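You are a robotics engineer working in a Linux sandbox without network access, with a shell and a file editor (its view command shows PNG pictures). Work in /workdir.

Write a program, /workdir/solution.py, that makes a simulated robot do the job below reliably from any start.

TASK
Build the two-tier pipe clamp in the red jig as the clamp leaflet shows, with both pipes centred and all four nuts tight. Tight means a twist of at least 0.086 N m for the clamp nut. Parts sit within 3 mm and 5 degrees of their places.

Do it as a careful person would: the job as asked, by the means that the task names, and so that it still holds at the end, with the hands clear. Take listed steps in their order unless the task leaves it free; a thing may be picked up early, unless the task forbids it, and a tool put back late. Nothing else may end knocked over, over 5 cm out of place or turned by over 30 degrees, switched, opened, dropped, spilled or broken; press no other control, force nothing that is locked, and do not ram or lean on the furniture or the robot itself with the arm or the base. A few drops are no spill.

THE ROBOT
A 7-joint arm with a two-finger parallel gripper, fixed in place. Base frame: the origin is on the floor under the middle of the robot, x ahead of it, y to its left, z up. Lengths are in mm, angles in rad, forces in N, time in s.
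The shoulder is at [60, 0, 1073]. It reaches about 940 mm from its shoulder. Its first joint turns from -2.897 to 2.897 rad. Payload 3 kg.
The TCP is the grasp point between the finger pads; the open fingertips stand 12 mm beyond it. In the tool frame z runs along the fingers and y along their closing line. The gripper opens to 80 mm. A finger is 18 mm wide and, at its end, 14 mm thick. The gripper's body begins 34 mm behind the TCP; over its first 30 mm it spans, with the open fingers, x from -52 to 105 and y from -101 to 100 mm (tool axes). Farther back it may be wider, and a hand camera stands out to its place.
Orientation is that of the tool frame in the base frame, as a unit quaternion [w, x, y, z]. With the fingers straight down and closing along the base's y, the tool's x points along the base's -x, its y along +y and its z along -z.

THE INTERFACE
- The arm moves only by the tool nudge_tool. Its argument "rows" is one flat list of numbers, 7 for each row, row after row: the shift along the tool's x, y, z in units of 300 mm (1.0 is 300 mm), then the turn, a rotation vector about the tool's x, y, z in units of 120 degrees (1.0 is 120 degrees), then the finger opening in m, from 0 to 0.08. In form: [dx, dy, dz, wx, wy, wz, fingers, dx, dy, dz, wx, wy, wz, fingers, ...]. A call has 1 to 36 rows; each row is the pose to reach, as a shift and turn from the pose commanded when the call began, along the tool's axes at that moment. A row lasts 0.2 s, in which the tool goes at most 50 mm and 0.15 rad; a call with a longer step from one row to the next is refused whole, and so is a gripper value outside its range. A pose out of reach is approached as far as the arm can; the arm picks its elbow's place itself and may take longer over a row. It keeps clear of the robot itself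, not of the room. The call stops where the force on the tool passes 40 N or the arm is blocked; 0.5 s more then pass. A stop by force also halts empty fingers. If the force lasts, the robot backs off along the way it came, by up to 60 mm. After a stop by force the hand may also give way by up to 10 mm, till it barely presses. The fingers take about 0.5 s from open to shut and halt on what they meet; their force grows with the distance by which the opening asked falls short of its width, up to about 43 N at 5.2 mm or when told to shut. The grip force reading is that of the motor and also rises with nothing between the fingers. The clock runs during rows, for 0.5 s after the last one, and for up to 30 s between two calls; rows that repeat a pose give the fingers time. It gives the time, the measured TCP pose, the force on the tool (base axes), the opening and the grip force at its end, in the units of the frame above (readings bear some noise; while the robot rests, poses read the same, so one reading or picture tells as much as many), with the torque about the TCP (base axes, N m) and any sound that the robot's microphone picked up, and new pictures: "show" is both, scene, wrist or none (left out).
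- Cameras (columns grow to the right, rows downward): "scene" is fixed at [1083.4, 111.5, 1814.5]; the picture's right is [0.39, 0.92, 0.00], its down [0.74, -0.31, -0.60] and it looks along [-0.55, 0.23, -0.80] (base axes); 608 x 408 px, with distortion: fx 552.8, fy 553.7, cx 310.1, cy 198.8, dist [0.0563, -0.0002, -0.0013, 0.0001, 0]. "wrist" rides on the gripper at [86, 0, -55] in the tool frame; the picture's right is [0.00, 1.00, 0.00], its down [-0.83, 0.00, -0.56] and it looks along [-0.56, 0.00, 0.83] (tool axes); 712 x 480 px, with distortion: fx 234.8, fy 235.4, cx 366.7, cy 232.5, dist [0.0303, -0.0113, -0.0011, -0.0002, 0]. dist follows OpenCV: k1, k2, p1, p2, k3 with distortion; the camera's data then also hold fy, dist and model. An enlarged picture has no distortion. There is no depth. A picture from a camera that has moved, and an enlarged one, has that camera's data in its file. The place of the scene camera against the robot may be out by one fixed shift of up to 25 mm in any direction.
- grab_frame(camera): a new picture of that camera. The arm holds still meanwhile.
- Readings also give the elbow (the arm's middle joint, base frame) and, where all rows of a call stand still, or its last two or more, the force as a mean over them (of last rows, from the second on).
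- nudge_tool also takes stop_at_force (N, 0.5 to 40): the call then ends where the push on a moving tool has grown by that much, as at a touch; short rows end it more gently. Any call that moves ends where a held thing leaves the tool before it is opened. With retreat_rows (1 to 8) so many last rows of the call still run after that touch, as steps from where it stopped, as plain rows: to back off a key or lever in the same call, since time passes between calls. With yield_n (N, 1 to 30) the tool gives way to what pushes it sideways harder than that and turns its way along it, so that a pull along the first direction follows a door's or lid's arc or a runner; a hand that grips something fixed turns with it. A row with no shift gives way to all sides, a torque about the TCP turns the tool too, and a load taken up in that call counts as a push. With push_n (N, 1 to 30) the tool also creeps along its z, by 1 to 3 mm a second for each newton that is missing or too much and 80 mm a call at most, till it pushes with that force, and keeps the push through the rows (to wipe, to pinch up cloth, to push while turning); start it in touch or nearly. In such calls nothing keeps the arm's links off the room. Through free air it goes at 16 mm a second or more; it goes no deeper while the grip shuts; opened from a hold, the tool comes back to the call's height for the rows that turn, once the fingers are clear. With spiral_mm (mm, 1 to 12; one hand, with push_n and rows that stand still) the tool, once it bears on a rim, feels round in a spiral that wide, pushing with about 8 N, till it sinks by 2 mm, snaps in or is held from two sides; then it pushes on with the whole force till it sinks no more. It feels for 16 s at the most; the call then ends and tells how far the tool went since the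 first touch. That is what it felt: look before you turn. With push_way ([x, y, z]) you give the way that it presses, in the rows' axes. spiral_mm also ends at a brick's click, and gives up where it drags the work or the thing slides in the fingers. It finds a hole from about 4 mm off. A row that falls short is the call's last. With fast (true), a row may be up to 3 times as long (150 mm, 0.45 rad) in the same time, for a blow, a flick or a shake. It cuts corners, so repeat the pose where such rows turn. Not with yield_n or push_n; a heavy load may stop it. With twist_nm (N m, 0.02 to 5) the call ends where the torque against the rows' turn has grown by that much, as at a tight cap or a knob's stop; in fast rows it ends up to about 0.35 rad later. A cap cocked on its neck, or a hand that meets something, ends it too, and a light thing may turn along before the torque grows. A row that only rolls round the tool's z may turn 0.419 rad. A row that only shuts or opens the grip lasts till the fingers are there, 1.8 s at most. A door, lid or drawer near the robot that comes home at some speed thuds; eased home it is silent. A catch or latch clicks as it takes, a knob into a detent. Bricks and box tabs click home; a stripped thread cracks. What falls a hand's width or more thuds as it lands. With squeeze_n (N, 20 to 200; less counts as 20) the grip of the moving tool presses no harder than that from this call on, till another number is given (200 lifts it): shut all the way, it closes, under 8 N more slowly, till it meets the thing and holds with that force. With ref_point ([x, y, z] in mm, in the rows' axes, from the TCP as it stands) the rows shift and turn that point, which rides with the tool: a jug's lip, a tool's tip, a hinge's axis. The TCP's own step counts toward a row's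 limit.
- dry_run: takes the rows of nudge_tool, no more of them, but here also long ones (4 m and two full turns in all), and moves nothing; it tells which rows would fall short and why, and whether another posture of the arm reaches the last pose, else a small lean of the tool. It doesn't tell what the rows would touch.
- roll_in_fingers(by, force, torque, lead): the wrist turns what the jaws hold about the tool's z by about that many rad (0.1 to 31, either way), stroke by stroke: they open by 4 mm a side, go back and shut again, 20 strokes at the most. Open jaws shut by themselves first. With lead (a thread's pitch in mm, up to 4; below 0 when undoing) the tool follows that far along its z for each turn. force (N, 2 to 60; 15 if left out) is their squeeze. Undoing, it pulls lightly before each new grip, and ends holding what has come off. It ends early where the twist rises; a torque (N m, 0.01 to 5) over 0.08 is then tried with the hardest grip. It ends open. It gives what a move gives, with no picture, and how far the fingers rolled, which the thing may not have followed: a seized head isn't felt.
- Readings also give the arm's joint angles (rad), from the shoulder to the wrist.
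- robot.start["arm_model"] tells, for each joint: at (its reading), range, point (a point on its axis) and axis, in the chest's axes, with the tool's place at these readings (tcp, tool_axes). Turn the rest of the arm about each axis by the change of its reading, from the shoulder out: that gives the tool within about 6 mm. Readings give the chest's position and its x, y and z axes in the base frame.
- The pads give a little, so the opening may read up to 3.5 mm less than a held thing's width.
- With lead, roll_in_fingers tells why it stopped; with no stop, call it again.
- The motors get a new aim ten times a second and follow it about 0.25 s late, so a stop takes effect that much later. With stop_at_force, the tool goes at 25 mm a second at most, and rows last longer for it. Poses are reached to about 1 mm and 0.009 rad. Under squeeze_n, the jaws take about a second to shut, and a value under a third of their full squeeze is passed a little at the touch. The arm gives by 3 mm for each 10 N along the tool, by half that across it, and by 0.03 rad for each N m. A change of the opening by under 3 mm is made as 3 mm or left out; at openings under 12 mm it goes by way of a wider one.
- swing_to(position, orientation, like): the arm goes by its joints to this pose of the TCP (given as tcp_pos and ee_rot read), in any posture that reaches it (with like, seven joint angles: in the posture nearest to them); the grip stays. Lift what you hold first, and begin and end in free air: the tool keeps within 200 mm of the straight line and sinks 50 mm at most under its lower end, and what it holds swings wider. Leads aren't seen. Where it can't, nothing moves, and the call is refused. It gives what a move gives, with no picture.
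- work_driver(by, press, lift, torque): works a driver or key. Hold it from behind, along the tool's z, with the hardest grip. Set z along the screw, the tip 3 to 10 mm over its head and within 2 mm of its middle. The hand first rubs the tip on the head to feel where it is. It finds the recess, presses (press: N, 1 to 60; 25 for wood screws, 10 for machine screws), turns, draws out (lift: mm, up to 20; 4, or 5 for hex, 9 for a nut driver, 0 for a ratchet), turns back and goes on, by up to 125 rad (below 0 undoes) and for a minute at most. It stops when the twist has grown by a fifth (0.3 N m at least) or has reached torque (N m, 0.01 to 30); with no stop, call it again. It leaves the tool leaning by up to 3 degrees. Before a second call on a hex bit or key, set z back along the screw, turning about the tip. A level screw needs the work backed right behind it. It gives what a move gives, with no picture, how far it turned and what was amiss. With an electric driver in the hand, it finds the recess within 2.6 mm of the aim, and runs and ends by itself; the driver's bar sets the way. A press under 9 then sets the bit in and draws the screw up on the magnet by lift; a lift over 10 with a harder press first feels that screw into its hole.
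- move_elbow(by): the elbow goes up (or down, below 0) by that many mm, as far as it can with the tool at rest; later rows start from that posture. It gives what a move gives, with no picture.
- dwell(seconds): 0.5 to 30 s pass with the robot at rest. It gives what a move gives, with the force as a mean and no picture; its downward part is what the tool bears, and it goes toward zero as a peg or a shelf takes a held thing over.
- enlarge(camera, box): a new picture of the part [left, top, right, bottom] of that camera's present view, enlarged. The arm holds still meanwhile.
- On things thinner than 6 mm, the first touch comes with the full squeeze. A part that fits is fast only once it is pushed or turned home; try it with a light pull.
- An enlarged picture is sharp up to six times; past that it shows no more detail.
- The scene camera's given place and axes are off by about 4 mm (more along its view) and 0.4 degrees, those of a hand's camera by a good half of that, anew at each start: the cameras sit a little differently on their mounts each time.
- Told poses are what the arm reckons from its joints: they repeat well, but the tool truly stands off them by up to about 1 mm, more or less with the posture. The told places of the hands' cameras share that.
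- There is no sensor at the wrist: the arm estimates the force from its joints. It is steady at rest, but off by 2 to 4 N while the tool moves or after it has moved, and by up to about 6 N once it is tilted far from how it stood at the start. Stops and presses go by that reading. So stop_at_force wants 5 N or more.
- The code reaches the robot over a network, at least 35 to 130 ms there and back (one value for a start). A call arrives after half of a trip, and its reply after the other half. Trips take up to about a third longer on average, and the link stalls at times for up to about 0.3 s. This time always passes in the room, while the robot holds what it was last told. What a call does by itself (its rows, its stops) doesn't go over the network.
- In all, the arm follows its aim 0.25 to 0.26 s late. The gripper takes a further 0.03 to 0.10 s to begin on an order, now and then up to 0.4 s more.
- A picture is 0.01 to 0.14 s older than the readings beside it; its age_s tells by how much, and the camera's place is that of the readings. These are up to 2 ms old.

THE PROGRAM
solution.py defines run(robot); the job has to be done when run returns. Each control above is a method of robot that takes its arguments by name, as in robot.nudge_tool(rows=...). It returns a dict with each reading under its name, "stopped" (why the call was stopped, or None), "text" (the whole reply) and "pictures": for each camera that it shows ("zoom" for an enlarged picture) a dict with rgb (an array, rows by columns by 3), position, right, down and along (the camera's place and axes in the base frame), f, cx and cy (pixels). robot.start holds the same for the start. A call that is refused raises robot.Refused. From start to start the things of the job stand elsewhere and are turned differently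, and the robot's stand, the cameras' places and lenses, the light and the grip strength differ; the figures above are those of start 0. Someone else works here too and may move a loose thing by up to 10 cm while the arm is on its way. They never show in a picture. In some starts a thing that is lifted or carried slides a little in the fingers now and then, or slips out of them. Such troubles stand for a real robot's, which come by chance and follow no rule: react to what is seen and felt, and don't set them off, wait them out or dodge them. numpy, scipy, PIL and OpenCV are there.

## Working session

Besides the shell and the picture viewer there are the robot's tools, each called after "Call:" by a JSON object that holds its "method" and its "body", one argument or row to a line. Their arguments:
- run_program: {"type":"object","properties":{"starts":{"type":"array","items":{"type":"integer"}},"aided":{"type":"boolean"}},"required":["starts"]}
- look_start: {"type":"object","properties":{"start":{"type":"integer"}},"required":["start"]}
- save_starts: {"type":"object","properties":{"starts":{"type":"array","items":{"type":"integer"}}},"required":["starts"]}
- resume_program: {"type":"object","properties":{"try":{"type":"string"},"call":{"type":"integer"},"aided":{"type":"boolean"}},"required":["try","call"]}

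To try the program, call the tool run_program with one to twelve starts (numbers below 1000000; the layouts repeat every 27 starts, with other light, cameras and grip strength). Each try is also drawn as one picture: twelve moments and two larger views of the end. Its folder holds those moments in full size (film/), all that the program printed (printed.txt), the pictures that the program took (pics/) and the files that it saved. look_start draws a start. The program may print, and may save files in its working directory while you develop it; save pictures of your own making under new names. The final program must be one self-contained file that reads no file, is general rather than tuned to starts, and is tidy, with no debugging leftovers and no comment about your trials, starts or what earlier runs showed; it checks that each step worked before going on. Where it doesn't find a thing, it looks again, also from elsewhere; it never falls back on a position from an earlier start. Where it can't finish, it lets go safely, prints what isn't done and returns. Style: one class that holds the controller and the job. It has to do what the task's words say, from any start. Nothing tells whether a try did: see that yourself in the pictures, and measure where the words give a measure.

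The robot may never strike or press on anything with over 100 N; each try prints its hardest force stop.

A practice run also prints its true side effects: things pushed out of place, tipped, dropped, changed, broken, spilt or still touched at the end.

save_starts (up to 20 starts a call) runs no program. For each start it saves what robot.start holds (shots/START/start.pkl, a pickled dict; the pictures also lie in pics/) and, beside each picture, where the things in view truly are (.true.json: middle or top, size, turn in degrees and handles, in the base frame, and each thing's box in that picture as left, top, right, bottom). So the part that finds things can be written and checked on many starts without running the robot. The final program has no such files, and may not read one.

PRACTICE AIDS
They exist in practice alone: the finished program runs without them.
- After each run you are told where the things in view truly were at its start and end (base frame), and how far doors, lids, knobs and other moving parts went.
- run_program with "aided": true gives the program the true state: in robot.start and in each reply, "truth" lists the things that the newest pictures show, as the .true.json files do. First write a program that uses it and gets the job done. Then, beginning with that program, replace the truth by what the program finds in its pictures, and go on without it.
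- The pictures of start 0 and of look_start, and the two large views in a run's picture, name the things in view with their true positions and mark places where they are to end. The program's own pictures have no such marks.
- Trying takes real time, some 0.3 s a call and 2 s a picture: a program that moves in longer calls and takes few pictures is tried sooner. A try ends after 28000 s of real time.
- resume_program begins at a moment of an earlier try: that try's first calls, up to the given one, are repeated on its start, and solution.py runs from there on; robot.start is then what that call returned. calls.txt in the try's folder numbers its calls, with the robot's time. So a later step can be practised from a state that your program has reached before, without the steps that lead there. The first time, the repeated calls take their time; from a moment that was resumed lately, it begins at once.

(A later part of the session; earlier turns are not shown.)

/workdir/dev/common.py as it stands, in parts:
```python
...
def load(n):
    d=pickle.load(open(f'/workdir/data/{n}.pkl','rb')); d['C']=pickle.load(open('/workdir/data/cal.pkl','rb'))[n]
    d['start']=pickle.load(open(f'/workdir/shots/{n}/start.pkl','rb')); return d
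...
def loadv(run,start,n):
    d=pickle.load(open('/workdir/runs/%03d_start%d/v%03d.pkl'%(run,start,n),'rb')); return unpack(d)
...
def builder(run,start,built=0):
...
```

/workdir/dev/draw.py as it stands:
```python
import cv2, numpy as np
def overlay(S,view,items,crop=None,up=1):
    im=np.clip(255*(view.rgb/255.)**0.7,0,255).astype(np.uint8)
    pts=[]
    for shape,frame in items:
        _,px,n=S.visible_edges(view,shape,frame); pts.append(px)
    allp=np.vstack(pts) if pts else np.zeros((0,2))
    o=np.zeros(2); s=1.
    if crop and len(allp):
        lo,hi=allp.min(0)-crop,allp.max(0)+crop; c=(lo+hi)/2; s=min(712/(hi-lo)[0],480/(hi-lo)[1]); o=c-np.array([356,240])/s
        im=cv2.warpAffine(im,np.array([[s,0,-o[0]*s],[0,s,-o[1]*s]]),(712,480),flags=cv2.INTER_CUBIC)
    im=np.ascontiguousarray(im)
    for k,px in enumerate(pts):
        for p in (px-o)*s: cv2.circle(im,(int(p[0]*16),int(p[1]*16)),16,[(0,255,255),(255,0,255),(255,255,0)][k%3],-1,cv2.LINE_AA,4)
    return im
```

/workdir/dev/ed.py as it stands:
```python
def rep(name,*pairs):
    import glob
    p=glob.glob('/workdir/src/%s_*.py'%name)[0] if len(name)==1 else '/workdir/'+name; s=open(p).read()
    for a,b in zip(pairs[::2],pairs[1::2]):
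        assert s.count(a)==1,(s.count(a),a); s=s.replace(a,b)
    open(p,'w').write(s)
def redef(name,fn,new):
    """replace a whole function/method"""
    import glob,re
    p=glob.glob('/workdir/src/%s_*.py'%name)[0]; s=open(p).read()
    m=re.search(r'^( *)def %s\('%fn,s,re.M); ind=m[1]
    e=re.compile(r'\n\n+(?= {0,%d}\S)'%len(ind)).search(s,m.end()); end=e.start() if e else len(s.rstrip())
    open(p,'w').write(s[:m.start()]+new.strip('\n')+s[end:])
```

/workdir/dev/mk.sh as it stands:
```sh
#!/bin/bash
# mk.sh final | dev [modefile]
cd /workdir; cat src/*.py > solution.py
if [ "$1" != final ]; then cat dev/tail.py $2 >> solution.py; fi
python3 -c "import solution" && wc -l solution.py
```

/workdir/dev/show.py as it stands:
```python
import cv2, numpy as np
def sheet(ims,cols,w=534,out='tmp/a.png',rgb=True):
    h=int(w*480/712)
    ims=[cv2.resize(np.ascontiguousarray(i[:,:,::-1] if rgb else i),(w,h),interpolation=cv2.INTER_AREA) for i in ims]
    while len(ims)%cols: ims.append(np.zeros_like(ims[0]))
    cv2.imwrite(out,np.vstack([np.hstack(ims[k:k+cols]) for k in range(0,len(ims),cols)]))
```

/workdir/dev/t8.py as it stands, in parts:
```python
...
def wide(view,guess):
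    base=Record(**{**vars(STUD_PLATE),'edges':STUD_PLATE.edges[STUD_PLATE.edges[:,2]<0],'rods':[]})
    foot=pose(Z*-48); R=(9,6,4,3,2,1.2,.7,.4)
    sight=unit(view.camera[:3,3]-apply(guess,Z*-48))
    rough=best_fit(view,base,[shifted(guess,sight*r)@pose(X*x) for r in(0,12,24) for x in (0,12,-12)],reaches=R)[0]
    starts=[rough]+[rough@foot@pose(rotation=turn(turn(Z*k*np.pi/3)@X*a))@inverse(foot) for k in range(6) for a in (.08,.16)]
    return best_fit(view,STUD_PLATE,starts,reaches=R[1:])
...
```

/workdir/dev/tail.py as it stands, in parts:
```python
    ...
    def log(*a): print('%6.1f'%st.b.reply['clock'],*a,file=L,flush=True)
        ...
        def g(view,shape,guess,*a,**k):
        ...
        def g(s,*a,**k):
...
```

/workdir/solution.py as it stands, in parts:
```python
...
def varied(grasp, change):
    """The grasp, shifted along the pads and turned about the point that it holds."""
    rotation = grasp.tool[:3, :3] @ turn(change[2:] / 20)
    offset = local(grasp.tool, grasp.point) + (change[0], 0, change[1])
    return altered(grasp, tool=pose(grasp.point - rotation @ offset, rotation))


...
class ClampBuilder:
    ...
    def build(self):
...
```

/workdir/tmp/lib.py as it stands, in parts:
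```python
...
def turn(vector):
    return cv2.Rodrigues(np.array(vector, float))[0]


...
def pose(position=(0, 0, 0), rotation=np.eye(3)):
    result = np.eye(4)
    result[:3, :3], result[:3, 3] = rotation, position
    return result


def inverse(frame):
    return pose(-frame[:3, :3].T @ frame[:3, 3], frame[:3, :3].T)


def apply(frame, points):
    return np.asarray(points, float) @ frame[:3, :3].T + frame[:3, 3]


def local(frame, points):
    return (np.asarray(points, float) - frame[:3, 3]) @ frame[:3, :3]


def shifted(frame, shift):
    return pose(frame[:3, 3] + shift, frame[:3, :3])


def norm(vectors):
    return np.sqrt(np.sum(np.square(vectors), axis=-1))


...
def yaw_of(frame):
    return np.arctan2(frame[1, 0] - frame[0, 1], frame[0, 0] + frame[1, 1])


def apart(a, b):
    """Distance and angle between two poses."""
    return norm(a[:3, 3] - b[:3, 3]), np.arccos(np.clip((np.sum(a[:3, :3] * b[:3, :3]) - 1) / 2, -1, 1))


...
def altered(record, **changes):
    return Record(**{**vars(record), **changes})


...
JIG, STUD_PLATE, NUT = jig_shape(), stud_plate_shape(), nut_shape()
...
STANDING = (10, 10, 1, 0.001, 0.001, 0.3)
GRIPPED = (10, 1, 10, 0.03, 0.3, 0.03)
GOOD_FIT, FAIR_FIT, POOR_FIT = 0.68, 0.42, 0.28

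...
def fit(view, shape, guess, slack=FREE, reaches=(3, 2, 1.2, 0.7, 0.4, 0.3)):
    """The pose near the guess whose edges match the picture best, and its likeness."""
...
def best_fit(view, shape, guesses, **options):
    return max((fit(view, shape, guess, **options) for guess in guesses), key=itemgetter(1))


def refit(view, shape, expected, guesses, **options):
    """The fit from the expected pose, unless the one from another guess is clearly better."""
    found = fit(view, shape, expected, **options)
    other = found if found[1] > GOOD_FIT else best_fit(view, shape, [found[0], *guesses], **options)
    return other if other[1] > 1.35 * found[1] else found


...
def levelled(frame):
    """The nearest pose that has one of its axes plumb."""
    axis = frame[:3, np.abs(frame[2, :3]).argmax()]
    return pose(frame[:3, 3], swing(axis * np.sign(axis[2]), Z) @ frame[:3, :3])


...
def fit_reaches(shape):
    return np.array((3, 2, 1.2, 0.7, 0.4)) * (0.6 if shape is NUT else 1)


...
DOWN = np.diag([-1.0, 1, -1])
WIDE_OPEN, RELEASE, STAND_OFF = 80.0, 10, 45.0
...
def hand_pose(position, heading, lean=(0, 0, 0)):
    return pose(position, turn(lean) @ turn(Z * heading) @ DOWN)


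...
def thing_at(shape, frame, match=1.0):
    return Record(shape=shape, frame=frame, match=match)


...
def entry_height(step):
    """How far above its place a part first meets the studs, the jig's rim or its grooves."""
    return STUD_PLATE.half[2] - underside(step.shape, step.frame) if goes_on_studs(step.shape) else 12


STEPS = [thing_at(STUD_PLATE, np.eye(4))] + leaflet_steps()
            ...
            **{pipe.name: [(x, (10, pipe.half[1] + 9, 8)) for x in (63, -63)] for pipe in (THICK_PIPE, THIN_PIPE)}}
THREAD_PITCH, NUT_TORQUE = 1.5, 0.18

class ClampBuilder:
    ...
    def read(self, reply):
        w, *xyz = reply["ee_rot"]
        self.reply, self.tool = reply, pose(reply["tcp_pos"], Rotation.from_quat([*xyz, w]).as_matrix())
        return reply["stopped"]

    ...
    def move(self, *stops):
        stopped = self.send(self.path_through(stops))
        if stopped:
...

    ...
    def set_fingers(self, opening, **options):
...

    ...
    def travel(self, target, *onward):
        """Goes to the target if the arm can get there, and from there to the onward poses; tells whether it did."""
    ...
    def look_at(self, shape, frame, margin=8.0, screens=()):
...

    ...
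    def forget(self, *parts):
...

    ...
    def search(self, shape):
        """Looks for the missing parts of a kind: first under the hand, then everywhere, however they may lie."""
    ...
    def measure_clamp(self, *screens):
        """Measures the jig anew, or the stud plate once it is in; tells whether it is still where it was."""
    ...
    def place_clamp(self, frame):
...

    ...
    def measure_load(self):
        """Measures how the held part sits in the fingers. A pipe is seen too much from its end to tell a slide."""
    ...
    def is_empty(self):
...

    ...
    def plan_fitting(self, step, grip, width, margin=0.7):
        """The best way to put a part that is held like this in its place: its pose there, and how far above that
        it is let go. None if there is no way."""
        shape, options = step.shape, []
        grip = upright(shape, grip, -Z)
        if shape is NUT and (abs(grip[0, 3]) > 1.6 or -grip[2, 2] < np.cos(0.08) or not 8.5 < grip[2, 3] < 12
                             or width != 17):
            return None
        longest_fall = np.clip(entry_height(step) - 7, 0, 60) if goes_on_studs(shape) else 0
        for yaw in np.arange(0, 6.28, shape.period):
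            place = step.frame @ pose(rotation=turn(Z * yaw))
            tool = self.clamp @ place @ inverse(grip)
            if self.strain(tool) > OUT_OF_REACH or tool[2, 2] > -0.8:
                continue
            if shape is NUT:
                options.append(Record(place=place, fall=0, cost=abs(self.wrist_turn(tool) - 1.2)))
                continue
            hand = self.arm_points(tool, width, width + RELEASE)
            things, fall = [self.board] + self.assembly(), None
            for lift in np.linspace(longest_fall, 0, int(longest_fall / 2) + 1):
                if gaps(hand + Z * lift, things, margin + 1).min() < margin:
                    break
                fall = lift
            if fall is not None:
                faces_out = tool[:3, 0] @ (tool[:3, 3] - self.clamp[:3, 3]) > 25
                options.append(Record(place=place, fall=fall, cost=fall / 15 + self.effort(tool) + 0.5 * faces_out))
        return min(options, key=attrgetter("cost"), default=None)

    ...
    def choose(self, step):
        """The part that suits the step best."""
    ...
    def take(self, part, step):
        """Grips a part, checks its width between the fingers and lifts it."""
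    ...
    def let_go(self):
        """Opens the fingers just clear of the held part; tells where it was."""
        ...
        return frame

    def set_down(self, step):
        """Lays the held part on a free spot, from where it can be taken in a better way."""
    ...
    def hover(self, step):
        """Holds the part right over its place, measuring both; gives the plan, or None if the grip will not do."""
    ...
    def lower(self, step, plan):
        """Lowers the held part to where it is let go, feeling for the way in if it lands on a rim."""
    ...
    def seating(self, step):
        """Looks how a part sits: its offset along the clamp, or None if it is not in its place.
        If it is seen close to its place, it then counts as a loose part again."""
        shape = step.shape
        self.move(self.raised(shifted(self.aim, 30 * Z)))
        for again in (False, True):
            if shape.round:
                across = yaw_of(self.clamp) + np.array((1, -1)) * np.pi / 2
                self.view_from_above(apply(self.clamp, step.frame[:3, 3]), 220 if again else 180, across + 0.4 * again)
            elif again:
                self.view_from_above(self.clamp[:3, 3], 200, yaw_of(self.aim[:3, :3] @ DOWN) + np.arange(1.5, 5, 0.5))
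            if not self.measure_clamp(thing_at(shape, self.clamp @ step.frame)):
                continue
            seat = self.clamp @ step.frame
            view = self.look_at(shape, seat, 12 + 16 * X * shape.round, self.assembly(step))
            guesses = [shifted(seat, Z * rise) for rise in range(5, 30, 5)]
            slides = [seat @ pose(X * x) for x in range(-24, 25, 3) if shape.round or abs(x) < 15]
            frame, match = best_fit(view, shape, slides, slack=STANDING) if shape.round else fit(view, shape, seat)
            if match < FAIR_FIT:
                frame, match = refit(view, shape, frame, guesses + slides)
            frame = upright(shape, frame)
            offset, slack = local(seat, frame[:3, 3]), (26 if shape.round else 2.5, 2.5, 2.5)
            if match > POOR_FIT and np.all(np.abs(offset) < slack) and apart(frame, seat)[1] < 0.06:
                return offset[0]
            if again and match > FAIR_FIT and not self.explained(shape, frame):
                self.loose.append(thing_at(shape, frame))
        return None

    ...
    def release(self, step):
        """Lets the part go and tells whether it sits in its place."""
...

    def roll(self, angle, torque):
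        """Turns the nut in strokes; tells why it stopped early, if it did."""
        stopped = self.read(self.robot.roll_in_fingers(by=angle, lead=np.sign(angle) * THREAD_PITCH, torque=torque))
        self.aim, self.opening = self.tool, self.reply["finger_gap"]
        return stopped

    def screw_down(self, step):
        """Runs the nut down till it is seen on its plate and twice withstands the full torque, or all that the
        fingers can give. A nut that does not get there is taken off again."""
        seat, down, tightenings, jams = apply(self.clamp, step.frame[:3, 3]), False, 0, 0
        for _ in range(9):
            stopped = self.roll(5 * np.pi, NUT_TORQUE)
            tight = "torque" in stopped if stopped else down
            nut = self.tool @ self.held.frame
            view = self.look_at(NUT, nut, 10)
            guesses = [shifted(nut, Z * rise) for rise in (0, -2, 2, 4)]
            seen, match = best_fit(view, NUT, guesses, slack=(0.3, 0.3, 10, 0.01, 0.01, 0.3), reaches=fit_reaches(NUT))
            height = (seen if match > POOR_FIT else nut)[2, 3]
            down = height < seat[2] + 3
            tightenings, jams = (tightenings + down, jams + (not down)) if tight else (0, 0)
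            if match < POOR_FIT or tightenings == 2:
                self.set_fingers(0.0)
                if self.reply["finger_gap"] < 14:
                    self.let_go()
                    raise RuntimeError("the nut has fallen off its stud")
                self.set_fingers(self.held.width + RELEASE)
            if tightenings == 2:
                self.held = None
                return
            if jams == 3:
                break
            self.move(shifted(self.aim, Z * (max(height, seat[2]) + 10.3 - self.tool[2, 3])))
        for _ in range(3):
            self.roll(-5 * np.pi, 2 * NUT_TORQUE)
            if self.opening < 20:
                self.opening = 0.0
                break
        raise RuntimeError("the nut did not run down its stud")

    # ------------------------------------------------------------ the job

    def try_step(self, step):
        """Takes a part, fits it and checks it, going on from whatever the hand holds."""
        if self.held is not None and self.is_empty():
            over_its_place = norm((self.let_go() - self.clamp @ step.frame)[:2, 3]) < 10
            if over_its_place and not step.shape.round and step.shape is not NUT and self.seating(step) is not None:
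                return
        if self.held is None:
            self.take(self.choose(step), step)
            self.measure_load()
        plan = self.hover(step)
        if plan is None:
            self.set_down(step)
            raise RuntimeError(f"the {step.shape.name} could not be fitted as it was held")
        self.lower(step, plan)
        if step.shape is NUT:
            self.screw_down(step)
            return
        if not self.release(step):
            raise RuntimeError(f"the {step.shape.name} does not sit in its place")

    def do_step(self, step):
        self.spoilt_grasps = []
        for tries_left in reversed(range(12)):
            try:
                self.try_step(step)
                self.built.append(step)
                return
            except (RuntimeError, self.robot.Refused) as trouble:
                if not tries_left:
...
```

View /workdir/tmp/a.png

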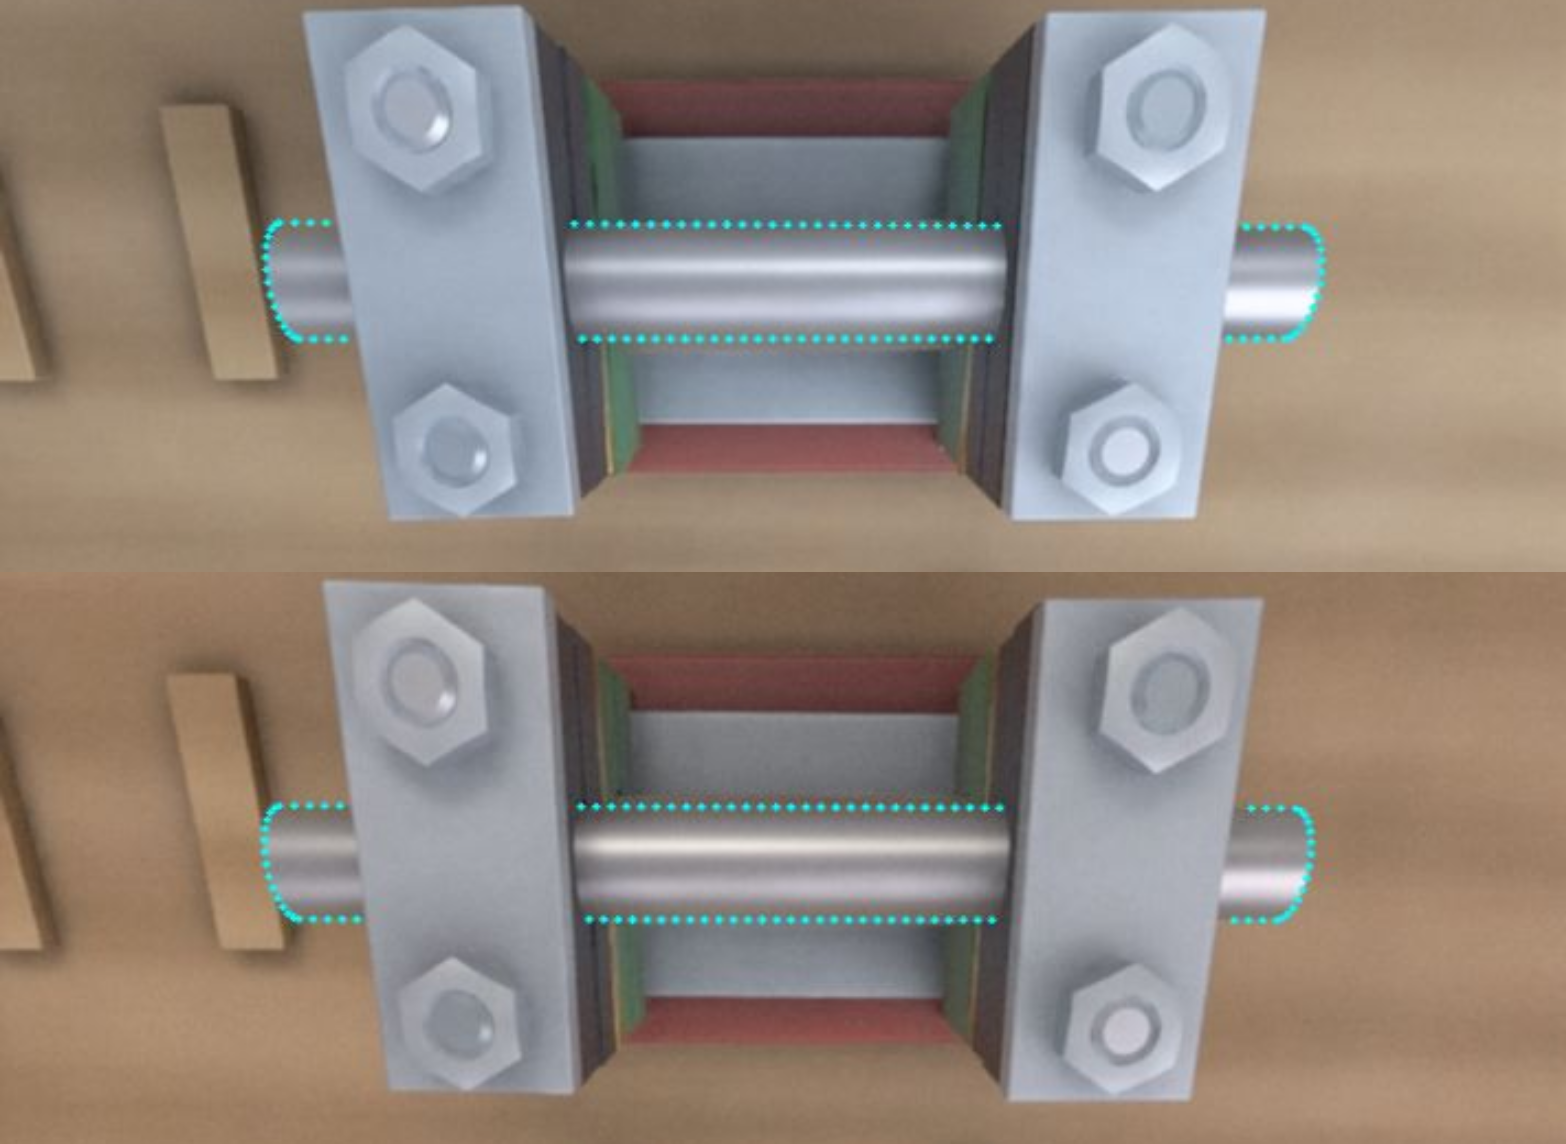

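```bash
cd /workdir && cat > tmp/t12.py <<'E'
import sys,re; sys.path.insert(0,'/workdir/dev')
from common import *
rows=[]
for f in sorted(glob.glob('runs/02[1-9]*/log.txt')):
    L=open(f).read().split('\n'); done=0
    for i,l in enumerate(L):
        if 'DONE' in l: done=int(l.split()[2])
        m=re.search(r'v(\d+) best_fit (\w+ pipe) m(\S+)',l)
        if m and 'stud plate' in L[i-1] and any('seating' in x for x in L[i+1:i+9]): rows.append((m[2],done,float(m[3]),f.split('/')[1],int(m[1])))
pickle.dump(rows,open('tmp/pipechecks.pkl','wb'))
for d in (3,10,19):
    a=sorted([r for r in rows if r[1]==d],key=lambda r:r[2]); print(d,len(a),np.percentile([r[2] for r in a],(0,5,25,50,100)),[r[2:] for r in a[:7]])
E
python3 tmp/t12.py; grep -h "TEXT" runs/029_start127/log.txt | head -2; python3 - <<'E'
import pickle; d=pickle.load(open('/workdir/shots/3/start.pkl','rb')); print(list(d))
E
grep -rn "fingers rolled\|fingers_rolled" dev/*.py runs/011*/printed.txt runs/011*/log.txt | head -3 | cut -c1-300
```

```text
3 59 [0.54 0.65 0.7  0.74 0.88] [(0.54, '023_start107', 78), (0.59, '029_start138', 104), (0.65, '021_start86', 72), (0.65, '025_start113', 71), (0.66, '025_start115', 62), (0.66, '029_start140', 71), (0.67, '024_start108', 86)]
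10 57 [0.22 0.36 0.44 0.48 0.71] [(0.22, '024_start102', 127), (0.32, '021_start93', 115), (0.36, '021_start106', 112), (0.36, '023_start105', 118), (0.36, '029_start138', 153), (0.37, '024_start108', 144), (0.37, '024_start110', 140)]
19 22 [0.32 0.33 0.36 0.38 0.62] [(0.32, '029_start138', 222), (0.33, '029_start138', 224), (0.33, '029_start142', 167), (0.35, '029_start138', 220), (0.35, '029_start139', 187), (0.36, '029_start140', 172), (0.36, '029_start140', 174)]
 455.6    TEXT ['fingers rolled: 15.708']
 505.4    TEXT ['fingers rolled: 14.539']
['stopped', 'text', 'clock', 'tcp_pos', 'ee_rot', 'wrist_force', 'ft_torque', 'finger_gap', 'grip_force', 'joint angles', 'elbow', 'chest position', 'chest axes', 'pictures', 'arm_model']
dev/margins.py:17:        if 'fingers rolled' in l:
runs/011_start2/log.txt:47:clock: 363.6 | tcp_pos: [326.3, 464.9, 875.9] | ee_rot: [-0.001, 0.816, -0.579, -0.002] | wrist_force: [-0.3, -1.4, -0.1] | mean force: [-0.18, -1.27, -0.18] | ft_torque: [0.1, -0.02, -0.11] | finger_gap: 29.5 | grip_force: 0.0 | joint angles: [0.169, 0.426, 0.864, 2.253, 
runs/011_start2/log.txt:49:clock: 423.4 | tcp_pos: [326.6, 464.6, 872.7] | ee_rot: [0.005, 0.263, 0.965, 0.003] | wrist_force: [0.4, -1.4, 0.9] | mean force: [0.39, -1.23, 0.81] | ft_torque: [0.26, -0.11, 0.1] | finger_gap: 30.2 | grip_force: 0.1 | joint angles: [0.81, 0.284, 0.234, 2.281, -0.136, 0
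```

```bash
cd /workdir && cat > tmp/t13.py <<'E'
import sys,re; sys.path.insert(0,'/workdir/dev')
from common import *
rows=pickle.load(open('tmp/pipechecks.pkl','rb')); out=[]
for name,done,m,run,n in rows:
    r,s=int(run[:3]),int(run[9:]); v=loadv(r,s,n); c=levelled(pickle.load(open('runs/%s/v%03d.pkl'%(run,n-1),'rb'))['result'][0])
    st=STEPS[3 if 'thick' in name else 10]; seat=c@st.frame; sh=st.shape; o=[done,s,n]
    for shape,slack in ((sh,STANDING),(altered(sh,rods=[]),(10,.3,1,.001,.001,.003))):
        fs=[fit(v,shape,seat@pose(X*x),slack) for x in range(-24,25,3)]; f,m=max(fs,key=itemgetter(1))
        sec=max([g[1] for g in fs if apart(g[0],f)[0]>2.5]+[0]); o+=[m,sec,*local(seat,f[:3,3])]
    out.append(o)
out=np.array(out); np.save('tmp/pc.npy',out)
for d in (3,10,19):
    a=out[out[:,0]==d]; print(d); print(np.percentile(a[:,3:],(0,5,50,95,100),axis=0))
print(out[(np.abs(out[:,5]-out[:,10])>.4)|(out[:,8]<.45)|(out[:,3]<1.3*out[:,4])])
E
time python3 tmp/t13.py
```

```text
3
[[  0.54   0.24 -10.51  -0.86  -1.55   0.41   0.06 -10.5   -0.98  -1.44]
 [  0.65   0.28  -2.07  -0.76  -1.16   0.44   0.06  -2.05  -0.57  -1.09]
 [  0.73   0.3   -0.07  -0.2   -1.02   0.61   0.08  -0.11  -0.15  -0.94]
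 [  0.8    0.32   1.24   0.46  -0.73   0.72   0.12   1.25   0.4   -0.65]
 [  0.87   0.34  14.24   0.87  -0.55   0.87   0.33  14.22   0.57  -0.46]]
10
[[  0.34   0.14 -15.72  -0.92  -1.58   0.29   0.06 -15.64  -0.81  -1.27]
 [  0.36   0.15  -9.43  -0.56  -1.25   0.44   0.06  -9.41  -0.54  -1.22]
 [  0.48   0.2   -0.2    0.28  -1.     0.59   0.07  -0.17   0.17  -0.92]
 [  0.63   0.25   1.21   0.9   -0.53   0.74   0.16   1.23   0.89  -0.43]
 [  0.7    0.28  15.85   1.42   0.6    0.81   0.2   15.39   1.59   0.65]]
19
[[ 0.32  0.14 -7.29 -0.29 -1.59  0.39  0.06 -7.34 -0.2  -1.54]
 [ 0.32  0.15 -6.39 -0.18 -1.55  0.54  0.08 -6.42 -0.17 -1.53]
 [ 0.39  0.2   0.    0.24 -1.1   0.7   0.1  -0.    0.12 -1.11]
 [ 0.6   0.24  4.64  0.78 -0.88  0.79  0.21  4.65  0.75 -0.57]
 [ 0.64  0.39  6.11  0.92 -0.67  0.8   0.34  6.09  0.84  0.28]]
[[  3.    86.    72.     0.65   0.29   0.37   0.31  -0.84   0.45   0.08   0.42   0.11  -0.68]
 [  3.    93.    73.     0.71   0.28   0.49  -0.49  -0.89   0.41   0.06   0.45  -0.27  -0.71]
 [ 10.   102.   127.     0.4    0.21  15.85  -0.56  -1.58   0.29   0.2   15.39   0.01  -0.66]
 [ 10.   109.   131.     0.46   0.18   1.08   0.51  -1.19   0.41   0.09   0.94   1.07  -0.92]
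 [ 10.   109.   133.     0.49   0.2   -0.71   0.8   -0.91   0.31   0.08  -0.87   1.59  -0.71]
 [  3.    98.    87.     0.75   0.31  -0.49   0.19  -0.96   0.41   0.1   -0.47  -0.09  -0.89]
 [ 10.    98.   144.     0.5    0.2   -0.28   0.33   0.6    0.73   0.17   0.46   0.17  -0.9 ]
 [  3.   112.    87.     0.7    0.28  -1.38  -0.37  -0.55   0.44   0.07  -1.38  -0.25  -0.46]
 [  3.   113.    71.     0.65   0.28   0.5   -0.67  -0.95   0.44   0.08   0.48  -0.25  -0.81]
 [  3.   118.    75.     0.73   0.3   -0.94   0.57  -0.91   0.43   0.11  -0.79  -0.17  -0.71]
 [  3.   138.   104.     0.61   0.26  -0.11  -0.21  -0.68   0.44   0.08  -0.11  -0.11  -0.58]
 [ 19.   141.   180.     0.41   0.19   1.06   0.77  -1.15   0.39   0.21   0.33   0.35   0.28]]
real	1m11.913s
user	1m6.121s
sys	0m0.293s
```

```bash
cd /workdir && cat > tmp/e1.py <<'E'
import sys; sys.path.insert(0,'/workdir/dev')
from ed import *
redef('f','roll','''
    def roll(self, angle, torque):
        """Turns the nut in strokes and lets it go; tells why it stopped early, if it did."""
        stopped = self.read(self.robot.roll_in_fingers(by=angle, lead=np.sign(angle) * THREAD_PITCH, torque=torque))
        self.aim, self.opening, self.held = self.tool, self.reply["finger_gap"], None
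        return stopped

    def feel_for_nut(self):
        self.set_fingers(0.0)
        gap = self.reply["finger_gap"]
        self.set_fingers(NUT_WIDTH + RELEASE)
        if gap < NUT_WIDTH - 3:
            raise RuntimeError("the nut has fallen off its stud")

    def follow_nut(self, step, expected):
        """Sets the open fingers plumb round the nut on its stud; tells how far the nut is above its seat."""
        seat, pads = apply(self.clamp, step.frame[:3, 3]), apply(self.tool, NUT_GRIP[:3, 3])
        x, y, _ = pads if norm((pads - seat)[:2]) < 3 else seat
        nut = pose((x, y, seat[2]), turn(Z * yaw_of(self.tool @ NUT_GRIP)))
        if self.opening < NUT_WIDTH + 3:
            self.set_fingers(NUT_WIDTH + RELEASE)
        view = self.look_at(NUT, shifted(nut, 2 * Z), 10)
        guesses = [shifted(nut, Z * rise) for rise in range(0, 9, 2)]
        seen, match = best_fit(view, NUT, guesses, slack=(0.3, 0.3, 10, 0.01, 0.01, 0.3), reaches=fit_reaches(NUT))
        rise = max(seen[2, 3] - seat[2] if match > FAIR_FIT else expected, 0)
        target = shifted(nut, Z * rise) @ inverse(NUT_GRIP)
        self.move(shifted(target, Z * (self.tool - target)[2, 3]), target)
        if match <= FAIR_FIT:
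            self.feel_for_nut()
        return rise

    def return_to_nut(self, nut, step):
        """Goes back to a nut that is on its stud already; lifting it might lift the whole clamp."""
        self.forget(nut)
        headings = yaw_of(nut.frame) + np.pi / 2 + np.arange(6) * NUT.period
        if not self.travel(min((hand_pose(nut.frame[:3, 3] + 30 * Z, way) for way in headings), key=self.effort)):
            raise RuntimeError("the arm cannot reach the nut on its stud")
        self.set_fingers(NUT_WIDTH + RELEASE)
        self.measure_clamp(nut)
        self.follow_nut(step, 0)
''')
redef('f','screw_down','''
    def screw_down(self, step):
        """Runs the nut down till it is seen on its plate and twice withstands the full torque, or all that the
        fingers can give. A nut that does not get there is taken off again."""
        rise, down, tightenings, jams = entry_height(step), False, 0, 0
        for _ in range(9):
            stopped = self.roll(5 * np.pi, NUT_TORQUE)
            tight = "torque" in stopped if stopped else down
            rise = self.follow_nut(step, rise - THREAD_PITCH * self.reply.get("fingers rolled", 0) / (2 * np.pi))
            down = rise < 3
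            tightenings, jams = (tightenings + down, jams + (not down)) if tight else (0, 0)
            if tightenings == 2:
                self.feel_for_nut()
                return
            if jams == 3:
                break
        for _ in range(3):
            self.roll(-5 * np.pi, 2 * NUT_TORQUE)
            if self.opening < NUT_WIDTH + 3:
                self.opening, self.held = 0.0, Record(shape=NUT, frame=NUT_GRIP, width=NUT_WIDTH, taken_at=self.tool)
                break
        raise RuntimeError("the nut did not run down its stud")
''')
redef('f','try_step','''
    def try_step(self, step):
        """Takes a part, fits it and checks it, going on from whatever the hand holds."""
        def over_its_place(frame):
            return norm((frame - self.clamp @ step.frame)[:2, 3]) < 9

        if self.held is not None and self.is_empty():
            may_sit = over_its_place(self.let_go()) and not step.shape.round and step.shape is not NUT
            if may_sit and self.seating(step) is not None:
                return
        if self.held is None:
            part = self.choose(step)
            if part.shape is NUT and over_its_place(part.frame):
                self.return_to_nut(part, step)
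                self.screw_down(step)
                return
            self.take(part, step)
            self.measure_load()
        plan = self.hover(step)
        if plan is None:
            self.set_down(step)
            raise RuntimeError(f"the {step.shape.name} could not be fitted as it was held")
        self.lower(step, plan)
        if step.shape is NUT:
            self.screw_down(step)
        elif not self.release(step):
            raise RuntimeError(f"the {step.shape.name} does not sit in its place")
''')
rep('f','or width != 17):','or width != NUT_WIDTH):','''                frame, match = refit(view, shape, frame, guesses + slides)
''','''                free = refit(view, shape, frame, guesses + slides)
                frame, match = (frame, match) if shape.round and free[1] < CLEARLY_BETTER * match else free
''')
rep('c','GOOD_FIT, FAIR_FIT, POOR_FIT = 0.68, 0.42, 0.28','GOOD_FIT, FAIR_FIT, POOR_FIT, CLEARLY_BETTER = 0.68, 0.42, 0.28, 1.35','other[1] > 1.35 * found[1]','other[1] > CLEARLY_BETTER * found[1]')
rep('e','THREAD_PITCH, NUT_TORQUE = 1.5, 0.18','THREAD_PITCH, NUT_TORQUE, NUT_WIDTH = 1.5, 0.18, 17\nNUT_GRIP = pose(Z * 10.3, DOWN @ turn(Z * np.pi / 2))')
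E
python3 tmp/e1.py; awk 'length>120' src/*.py; cat > tmp/t14.py <<'E'
import sys,re; sys.path.insert(0,'/workdir/dev')
from common import *
rows=pickle.load(open('tmp/rolls.pkl','rb')); out=[]
for r in rows:
    v=loadv(int(r['run'][:3]),int(r['run'][9:]),r['v']); tool=v.screens[0].frame; seat=r['seat']; pads=apply(tool,NUT_GRIP[:3,3])
    x,y,_=pads if norm((pads-seat)[:2])<3 else seat
    nut=pose((x,y,seat[2]),turn(Z*yaw_of(tool@NUT_GRIP)))
    f,m=best_fit(v,NUT,[shifted(nut,Z*k) for k in range(0,9,2)],slack=(0.3, 0.3, 10, 0.01, 0.01, 0.3), reaches=fit_reaches(NUT))
    out.append([int(r['run'][9:]),r['v'],r['k'],r['m'],m,r['p'][2],f[2,3]-seat[2]])
out=np.array(out); print(np.percentile(out[:,4],(0,1,5,50))); print(out[(out[:,4]<.55)|(np.abs(out[:,5]-out[:,6])>.5)])
E
python3 tmp/t14.py
```

```text
[0.2  0.58 0.63 0.72]
[[ 85.   176.     0.     0.6    0.64   2.6    3.21]
 [ 85.   178.     2.     0.66   0.7   -1.3   -0.31]
 [ 86.   147.     0.     0.64   0.67   2.9    3.54]
 [ 89.   181.     2.     0.7    0.72  -1.1   -0.48]
 [ 96.   158.     1.     0.71   0.75   0.3   -0.26]
 [112.   172.     1.     0.68   0.68   0.6    0.03]
 [115.   152.     1.     0.63   0.77  -0.5    0.56]
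 [121.   148.     1.     0.72   0.77   1.6    0.71]
 [121.   149.     2.     0.72   0.74   1.3    0.62]
 [121.   150.     3.     0.7    0.79   1.7    0.65]
 [121.   151.     4.     0.64   0.74   2.     0.97]
 [128.   149.     0.     0.18   0.65   2.8    3.45]
 [128.   150.     1.     0.13   0.59   5.9    0.07]
 [128.   151.     2.     0.     0.71   6.1   -0.49]
 [141.   162.     2.     0.71   0.2   -1.4   -0.3 ]]
```

```bash
cd /workdir && cat > tmp/t14.py <<'E'
import sys,re; sys.path.insert(0,'/workdir/dev')
from common import *
rows=pickle.load(open('tmp/rolls.pkl','rb')); out=[]
for r in rows:
    v=loadv(int(r['run'][:3]),int(r['run'][9:]),r['v']); tool=v.screens[0].frame; seat=r['seat']; pads=apply(tool,NUT_GRIP[:3,3])
    R=turn(Z*yaw_of(tool@NUT_GRIP)); o=[int(r['run'][9:]),r['v'],r['k']]
    fs=[best_fit(v,NUT,[pose((x,y,seat[2]+k),R) for k in range(0,9,2)],slack=(2, 2, 10, 0.01, 0.01, 0.3), reaches=fit_reaches(NUT)) for x,y,_ in (pads,seat)]
    f,m=max(fs,key=itemgetter(1))
    out.append(o+[fs[0][1],fs[1][1],m,f[2,3]-seat[2],*((f[:3,3]-seat)@tool[:3,:2]),*local(tool,f[:3,3])[:2]])
out=np.array(out)
for k in (0,1,2): print(np.percentile(out[out[:,2]==k][:,3:],(0,1,5,50,95,99,100),axis=0))
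print(out[(out[:,3:5].min(1)<.55)])
E
python3 tmp/t14.py
```

```text
[[ 0.56  0.57  0.57  2.5  -1.12 -2.02 -1.02 -0.91]
 [ 0.58  0.58  0.58  2.52 -0.86 -1.25 -0.75 -0.57]
 [ 0.6   0.6   0.6   2.92 -0.55 -1.11 -0.46 -0.4 ]
 [ 0.69  0.69  0.69  3.49  0.09 -0.12  0.27 -0.06]
 [ 0.78  0.78  0.78  4.14  1.18  0.98  1.14  0.36]
 [ 0.82  0.82  0.82  4.36  1.4   1.1   1.46  0.61]
 [ 0.9   0.9   0.9   5.44  1.68  1.19  1.78  0.71]]
[[ 0.59  0.15  0.59 -0.95 -1.12 -1.5  -0.92 -0.64]
 [ 0.63  0.6   0.63 -0.88 -1.01 -1.42 -0.78 -0.56]
 [ 0.68  0.68  0.68 -0.56 -0.48 -1.25 -0.49 -0.42]
 [ 0.74  0.74  0.74 -0.08  0.34 -0.38  0.2  -0.01]
 [ 0.82  0.82  0.82  0.47  1.13  0.66  0.82  0.32]
 [ 0.86  0.86  0.86  0.79  1.36  0.84  1.15  0.51]
 [ 0.86  0.86  0.86  3.27  1.6   0.96  1.53  0.6 ]]
[[ 0.21  0.58  0.58 -0.84 -1.09 -1.64 -0.8  -0.57]
 [ 0.58  0.62  0.62 -0.76 -0.96 -1.5  -0.77 -0.54]
 [ 0.66  0.66  0.66 -0.59 -0.48 -1.23 -0.57 -0.42]
 [ 0.74  0.74  0.74 -0.11  0.33 -0.3   0.28  0.01]
 [ 0.81  0.81  0.81  0.35  1.14  0.52  1.08  0.37]
 [ 0.84  0.84  0.84  0.52  1.52  0.81  1.5   0.58]
 [ 0.85  0.85  0.85  0.59  1.7   1.2   1.87  6.65]]
[[128.   151.     2.     0.21   0.72   0.72  -0.1    0.48  -0.5    0.98   6.65]
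 [138.   188.     1.     0.72   0.15   0.72  -0.88   1.14  -0.53   0.18  -0.09]]
```

```bash
cd /workdir && cat > tmp/e1.py <<'E'
import sys; sys.path.insert(0,'/workdir/dev')
from ed import *
redef('f','follow_nut','''
    def follow_nut(self, step, expected):
        """Sets the open fingers plumb round the nut on its stud; tells how far the nut is above its seat."""
        if self.opening < NUT_WIDTH + 3:
            self.set_fingers(NUT_WIDTH + RELEASE)
        seat, pads = apply(self.clamp, step.frame[:3, 3]), self.tool @ NUT_GRIP
        flats = turn(Z * yaw_of(pads))
        view = self.look_at(NUT, pose(seat + 2 * Z, flats), 10)
        guesses = [pose((x, y, seat[2] + rise), flats) for x, y, _ in (seat, pads[:3, 3]) for rise in range(0, 9, 2)]
        seen, match = best_fit(view, NUT, guesses, slack=(2, 2, 10, 0.01, 0.01, 0.3), reaches=fit_reaches(NUT))
        x, y, z = seen[:3, 3] if match > FAIR_FIT else seat + expected * Z
        self.move(*(pose((x, y, height), flats) @ inverse(NUT_GRIP) for height in (pads[2, 3], max(z, seat[2]))))
        if match <= FAIR_FIT:
            self.feel_for_nut()
        return z - seat[2]
''')
E
python3 tmp/e1.py; awk 'length>120' src/*.py; cat > dev/m_nuts.py <<'E'
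MAXSET,MAXREAL=30,16000
def MODE(b,log):
    rng=np.random.default_rng(int(b.wide.rgb.sum())); todo=set(); told=[]; G=globals()
    approach,follow,look_at,roll=b.approach,b.follow_nut,b.look_at,b.roll
    def once(k):
        if k in todo: todo.remove(k); log('INJECT',k); told.append('%d%s'%(len(b.built),k)); return True
    def approach2(part,step):
        g=approach(part,step)
        if g.width==17 and g.tool[2,2]<-.9995 and once('tilt'): g=varied(g,np.array([rng.uniform(-1,1),0,0,rng.choice([-1.2,1.2]),0]))
        return g
    def follow2(step,expected):
        log('  expected %.1f'%expected,b.reply.get('fingers rolled'))
        if once('lost0') or (expected<1.5 and once('lost1')): raise RuntimeError('pretend lost')
        if 'blind' in todo:
            def blank(*a):
                v=look_at(*a); v.tone=0*v.tone; return v
            b.look_at=blank
        if expected<1.5 and once('high'): b.move(shifted(b.aim,7*Z)); b.move(b.aim@pose((2,5,0))); b.set_fingers(0.)
        try: r=follow(step,expected)
        finally: b.look_at=look_at
        log('  rise %.1f'%r)
        if 'jam' in todo: return r+4
        return r
    def roll2(a,t):
        if a<0: once('jam')
        return roll(a,t)
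    b.approach,b.follow_nut,b.roll=approach2,follow2,roll2
    do=b.do_step; plan=['tilt']+list(rng.permutation(['lost0','lost1','blind','high','jam']))
    def do2(s):
        todo.clear()
        if s.shape is NUT:
            todo.add(plan[len(b.built)-15])
            if 'blind' in todo: told.append('%dblind'%len(b.built))
        do(s)
    b.do_step=do2
    try: b.build()
    finally: print(told)
E
dev/mk.sh dev dev/m_nuts.py; python3 -m pyflakes solution.py 2>/dev/null | head
```

```text
1791 solution.py
```

```bash
cd /workdir && cat > tmp/t15.py <<'E'
# smoke test of the nut code against a stand-in robot
import sys; sys.path.insert(0,'/workdir/dev')
from common import *
b=builder(29,128,15); st=STEPS[15]; v=loadv(29,128,150)
b.place_clamp(pose((441.2,425.8,814.9),turn(Z*np.radians(176))))
b.tool=b.aim=v.screens[0].frame; b.reply=dict(b.reply)
def reply(t,gap,stopped=None):
    q=Rotation.from_matrix(t[:3,:3]).as_quat(); return dict(tcp_pos=t[:3,3],ee_rot=[q[3],*q[:3]],stopped=stopped,finger_gap=gap)
def nudge(rows,**k):
    r=np.array(rows[-7:]); t=b.aim@pose(r[:3]*300,turn(r[3:6]*np.radians(120))); print('  move',len(rows)//7,local(b.clamp@st.frame,t[:3,3]),t[2,2],r[6]); return reply(t,max(r[6]*1000,16.5))
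b.robot=Record(nudge_tool=nudge,dry_run=lambda rows:dict(text=''),roll_in_fingers=lambda **k:reply(b.tool,26.2,'torque'),Refused=KeyError)
b.look=lambda *a:v
b.screw_down(st); print('ok')
b.loose=[t for t in b.loose if t.shape is NUT][:3]+[thing_at(NUT,b.clamp@st.frame)]; b.try_step(st); print('ok')
E
python3 tmp/t15.py
```

```text
  move 2 [ 1.02  0.41 10.37] -1.0 0.026199999999999998
  move 1 [ 1.02  0.41 10.37] -1.0 0.026199999999999998
  move 1 [ 1.02  0.41 10.37] -1.0 0.0
  move 1 [ 1.02  0.41 10.37] -1.0 0.027
ok
  move 10 [ 0.  0. 30.] -1.0 0.027
  move 1 [ 0.  0. 30.] -0.9999999999999999 0.027
  move 2 [ 0.06 -0.92 10.71] -0.9999999999999999 0.027
  move 1 [ 0.06 -0.92 10.71] -1.0 0.026199999999999998
  move 1 [ 0.06 -0.92 10.71] -1.0 0.026199999999999998
  move 1 [ 0.06 -0.92 10.71] -1.0 0.0
  move 1 [ 0.06 -0.92 10.71] -1.0 0.027
ok
```

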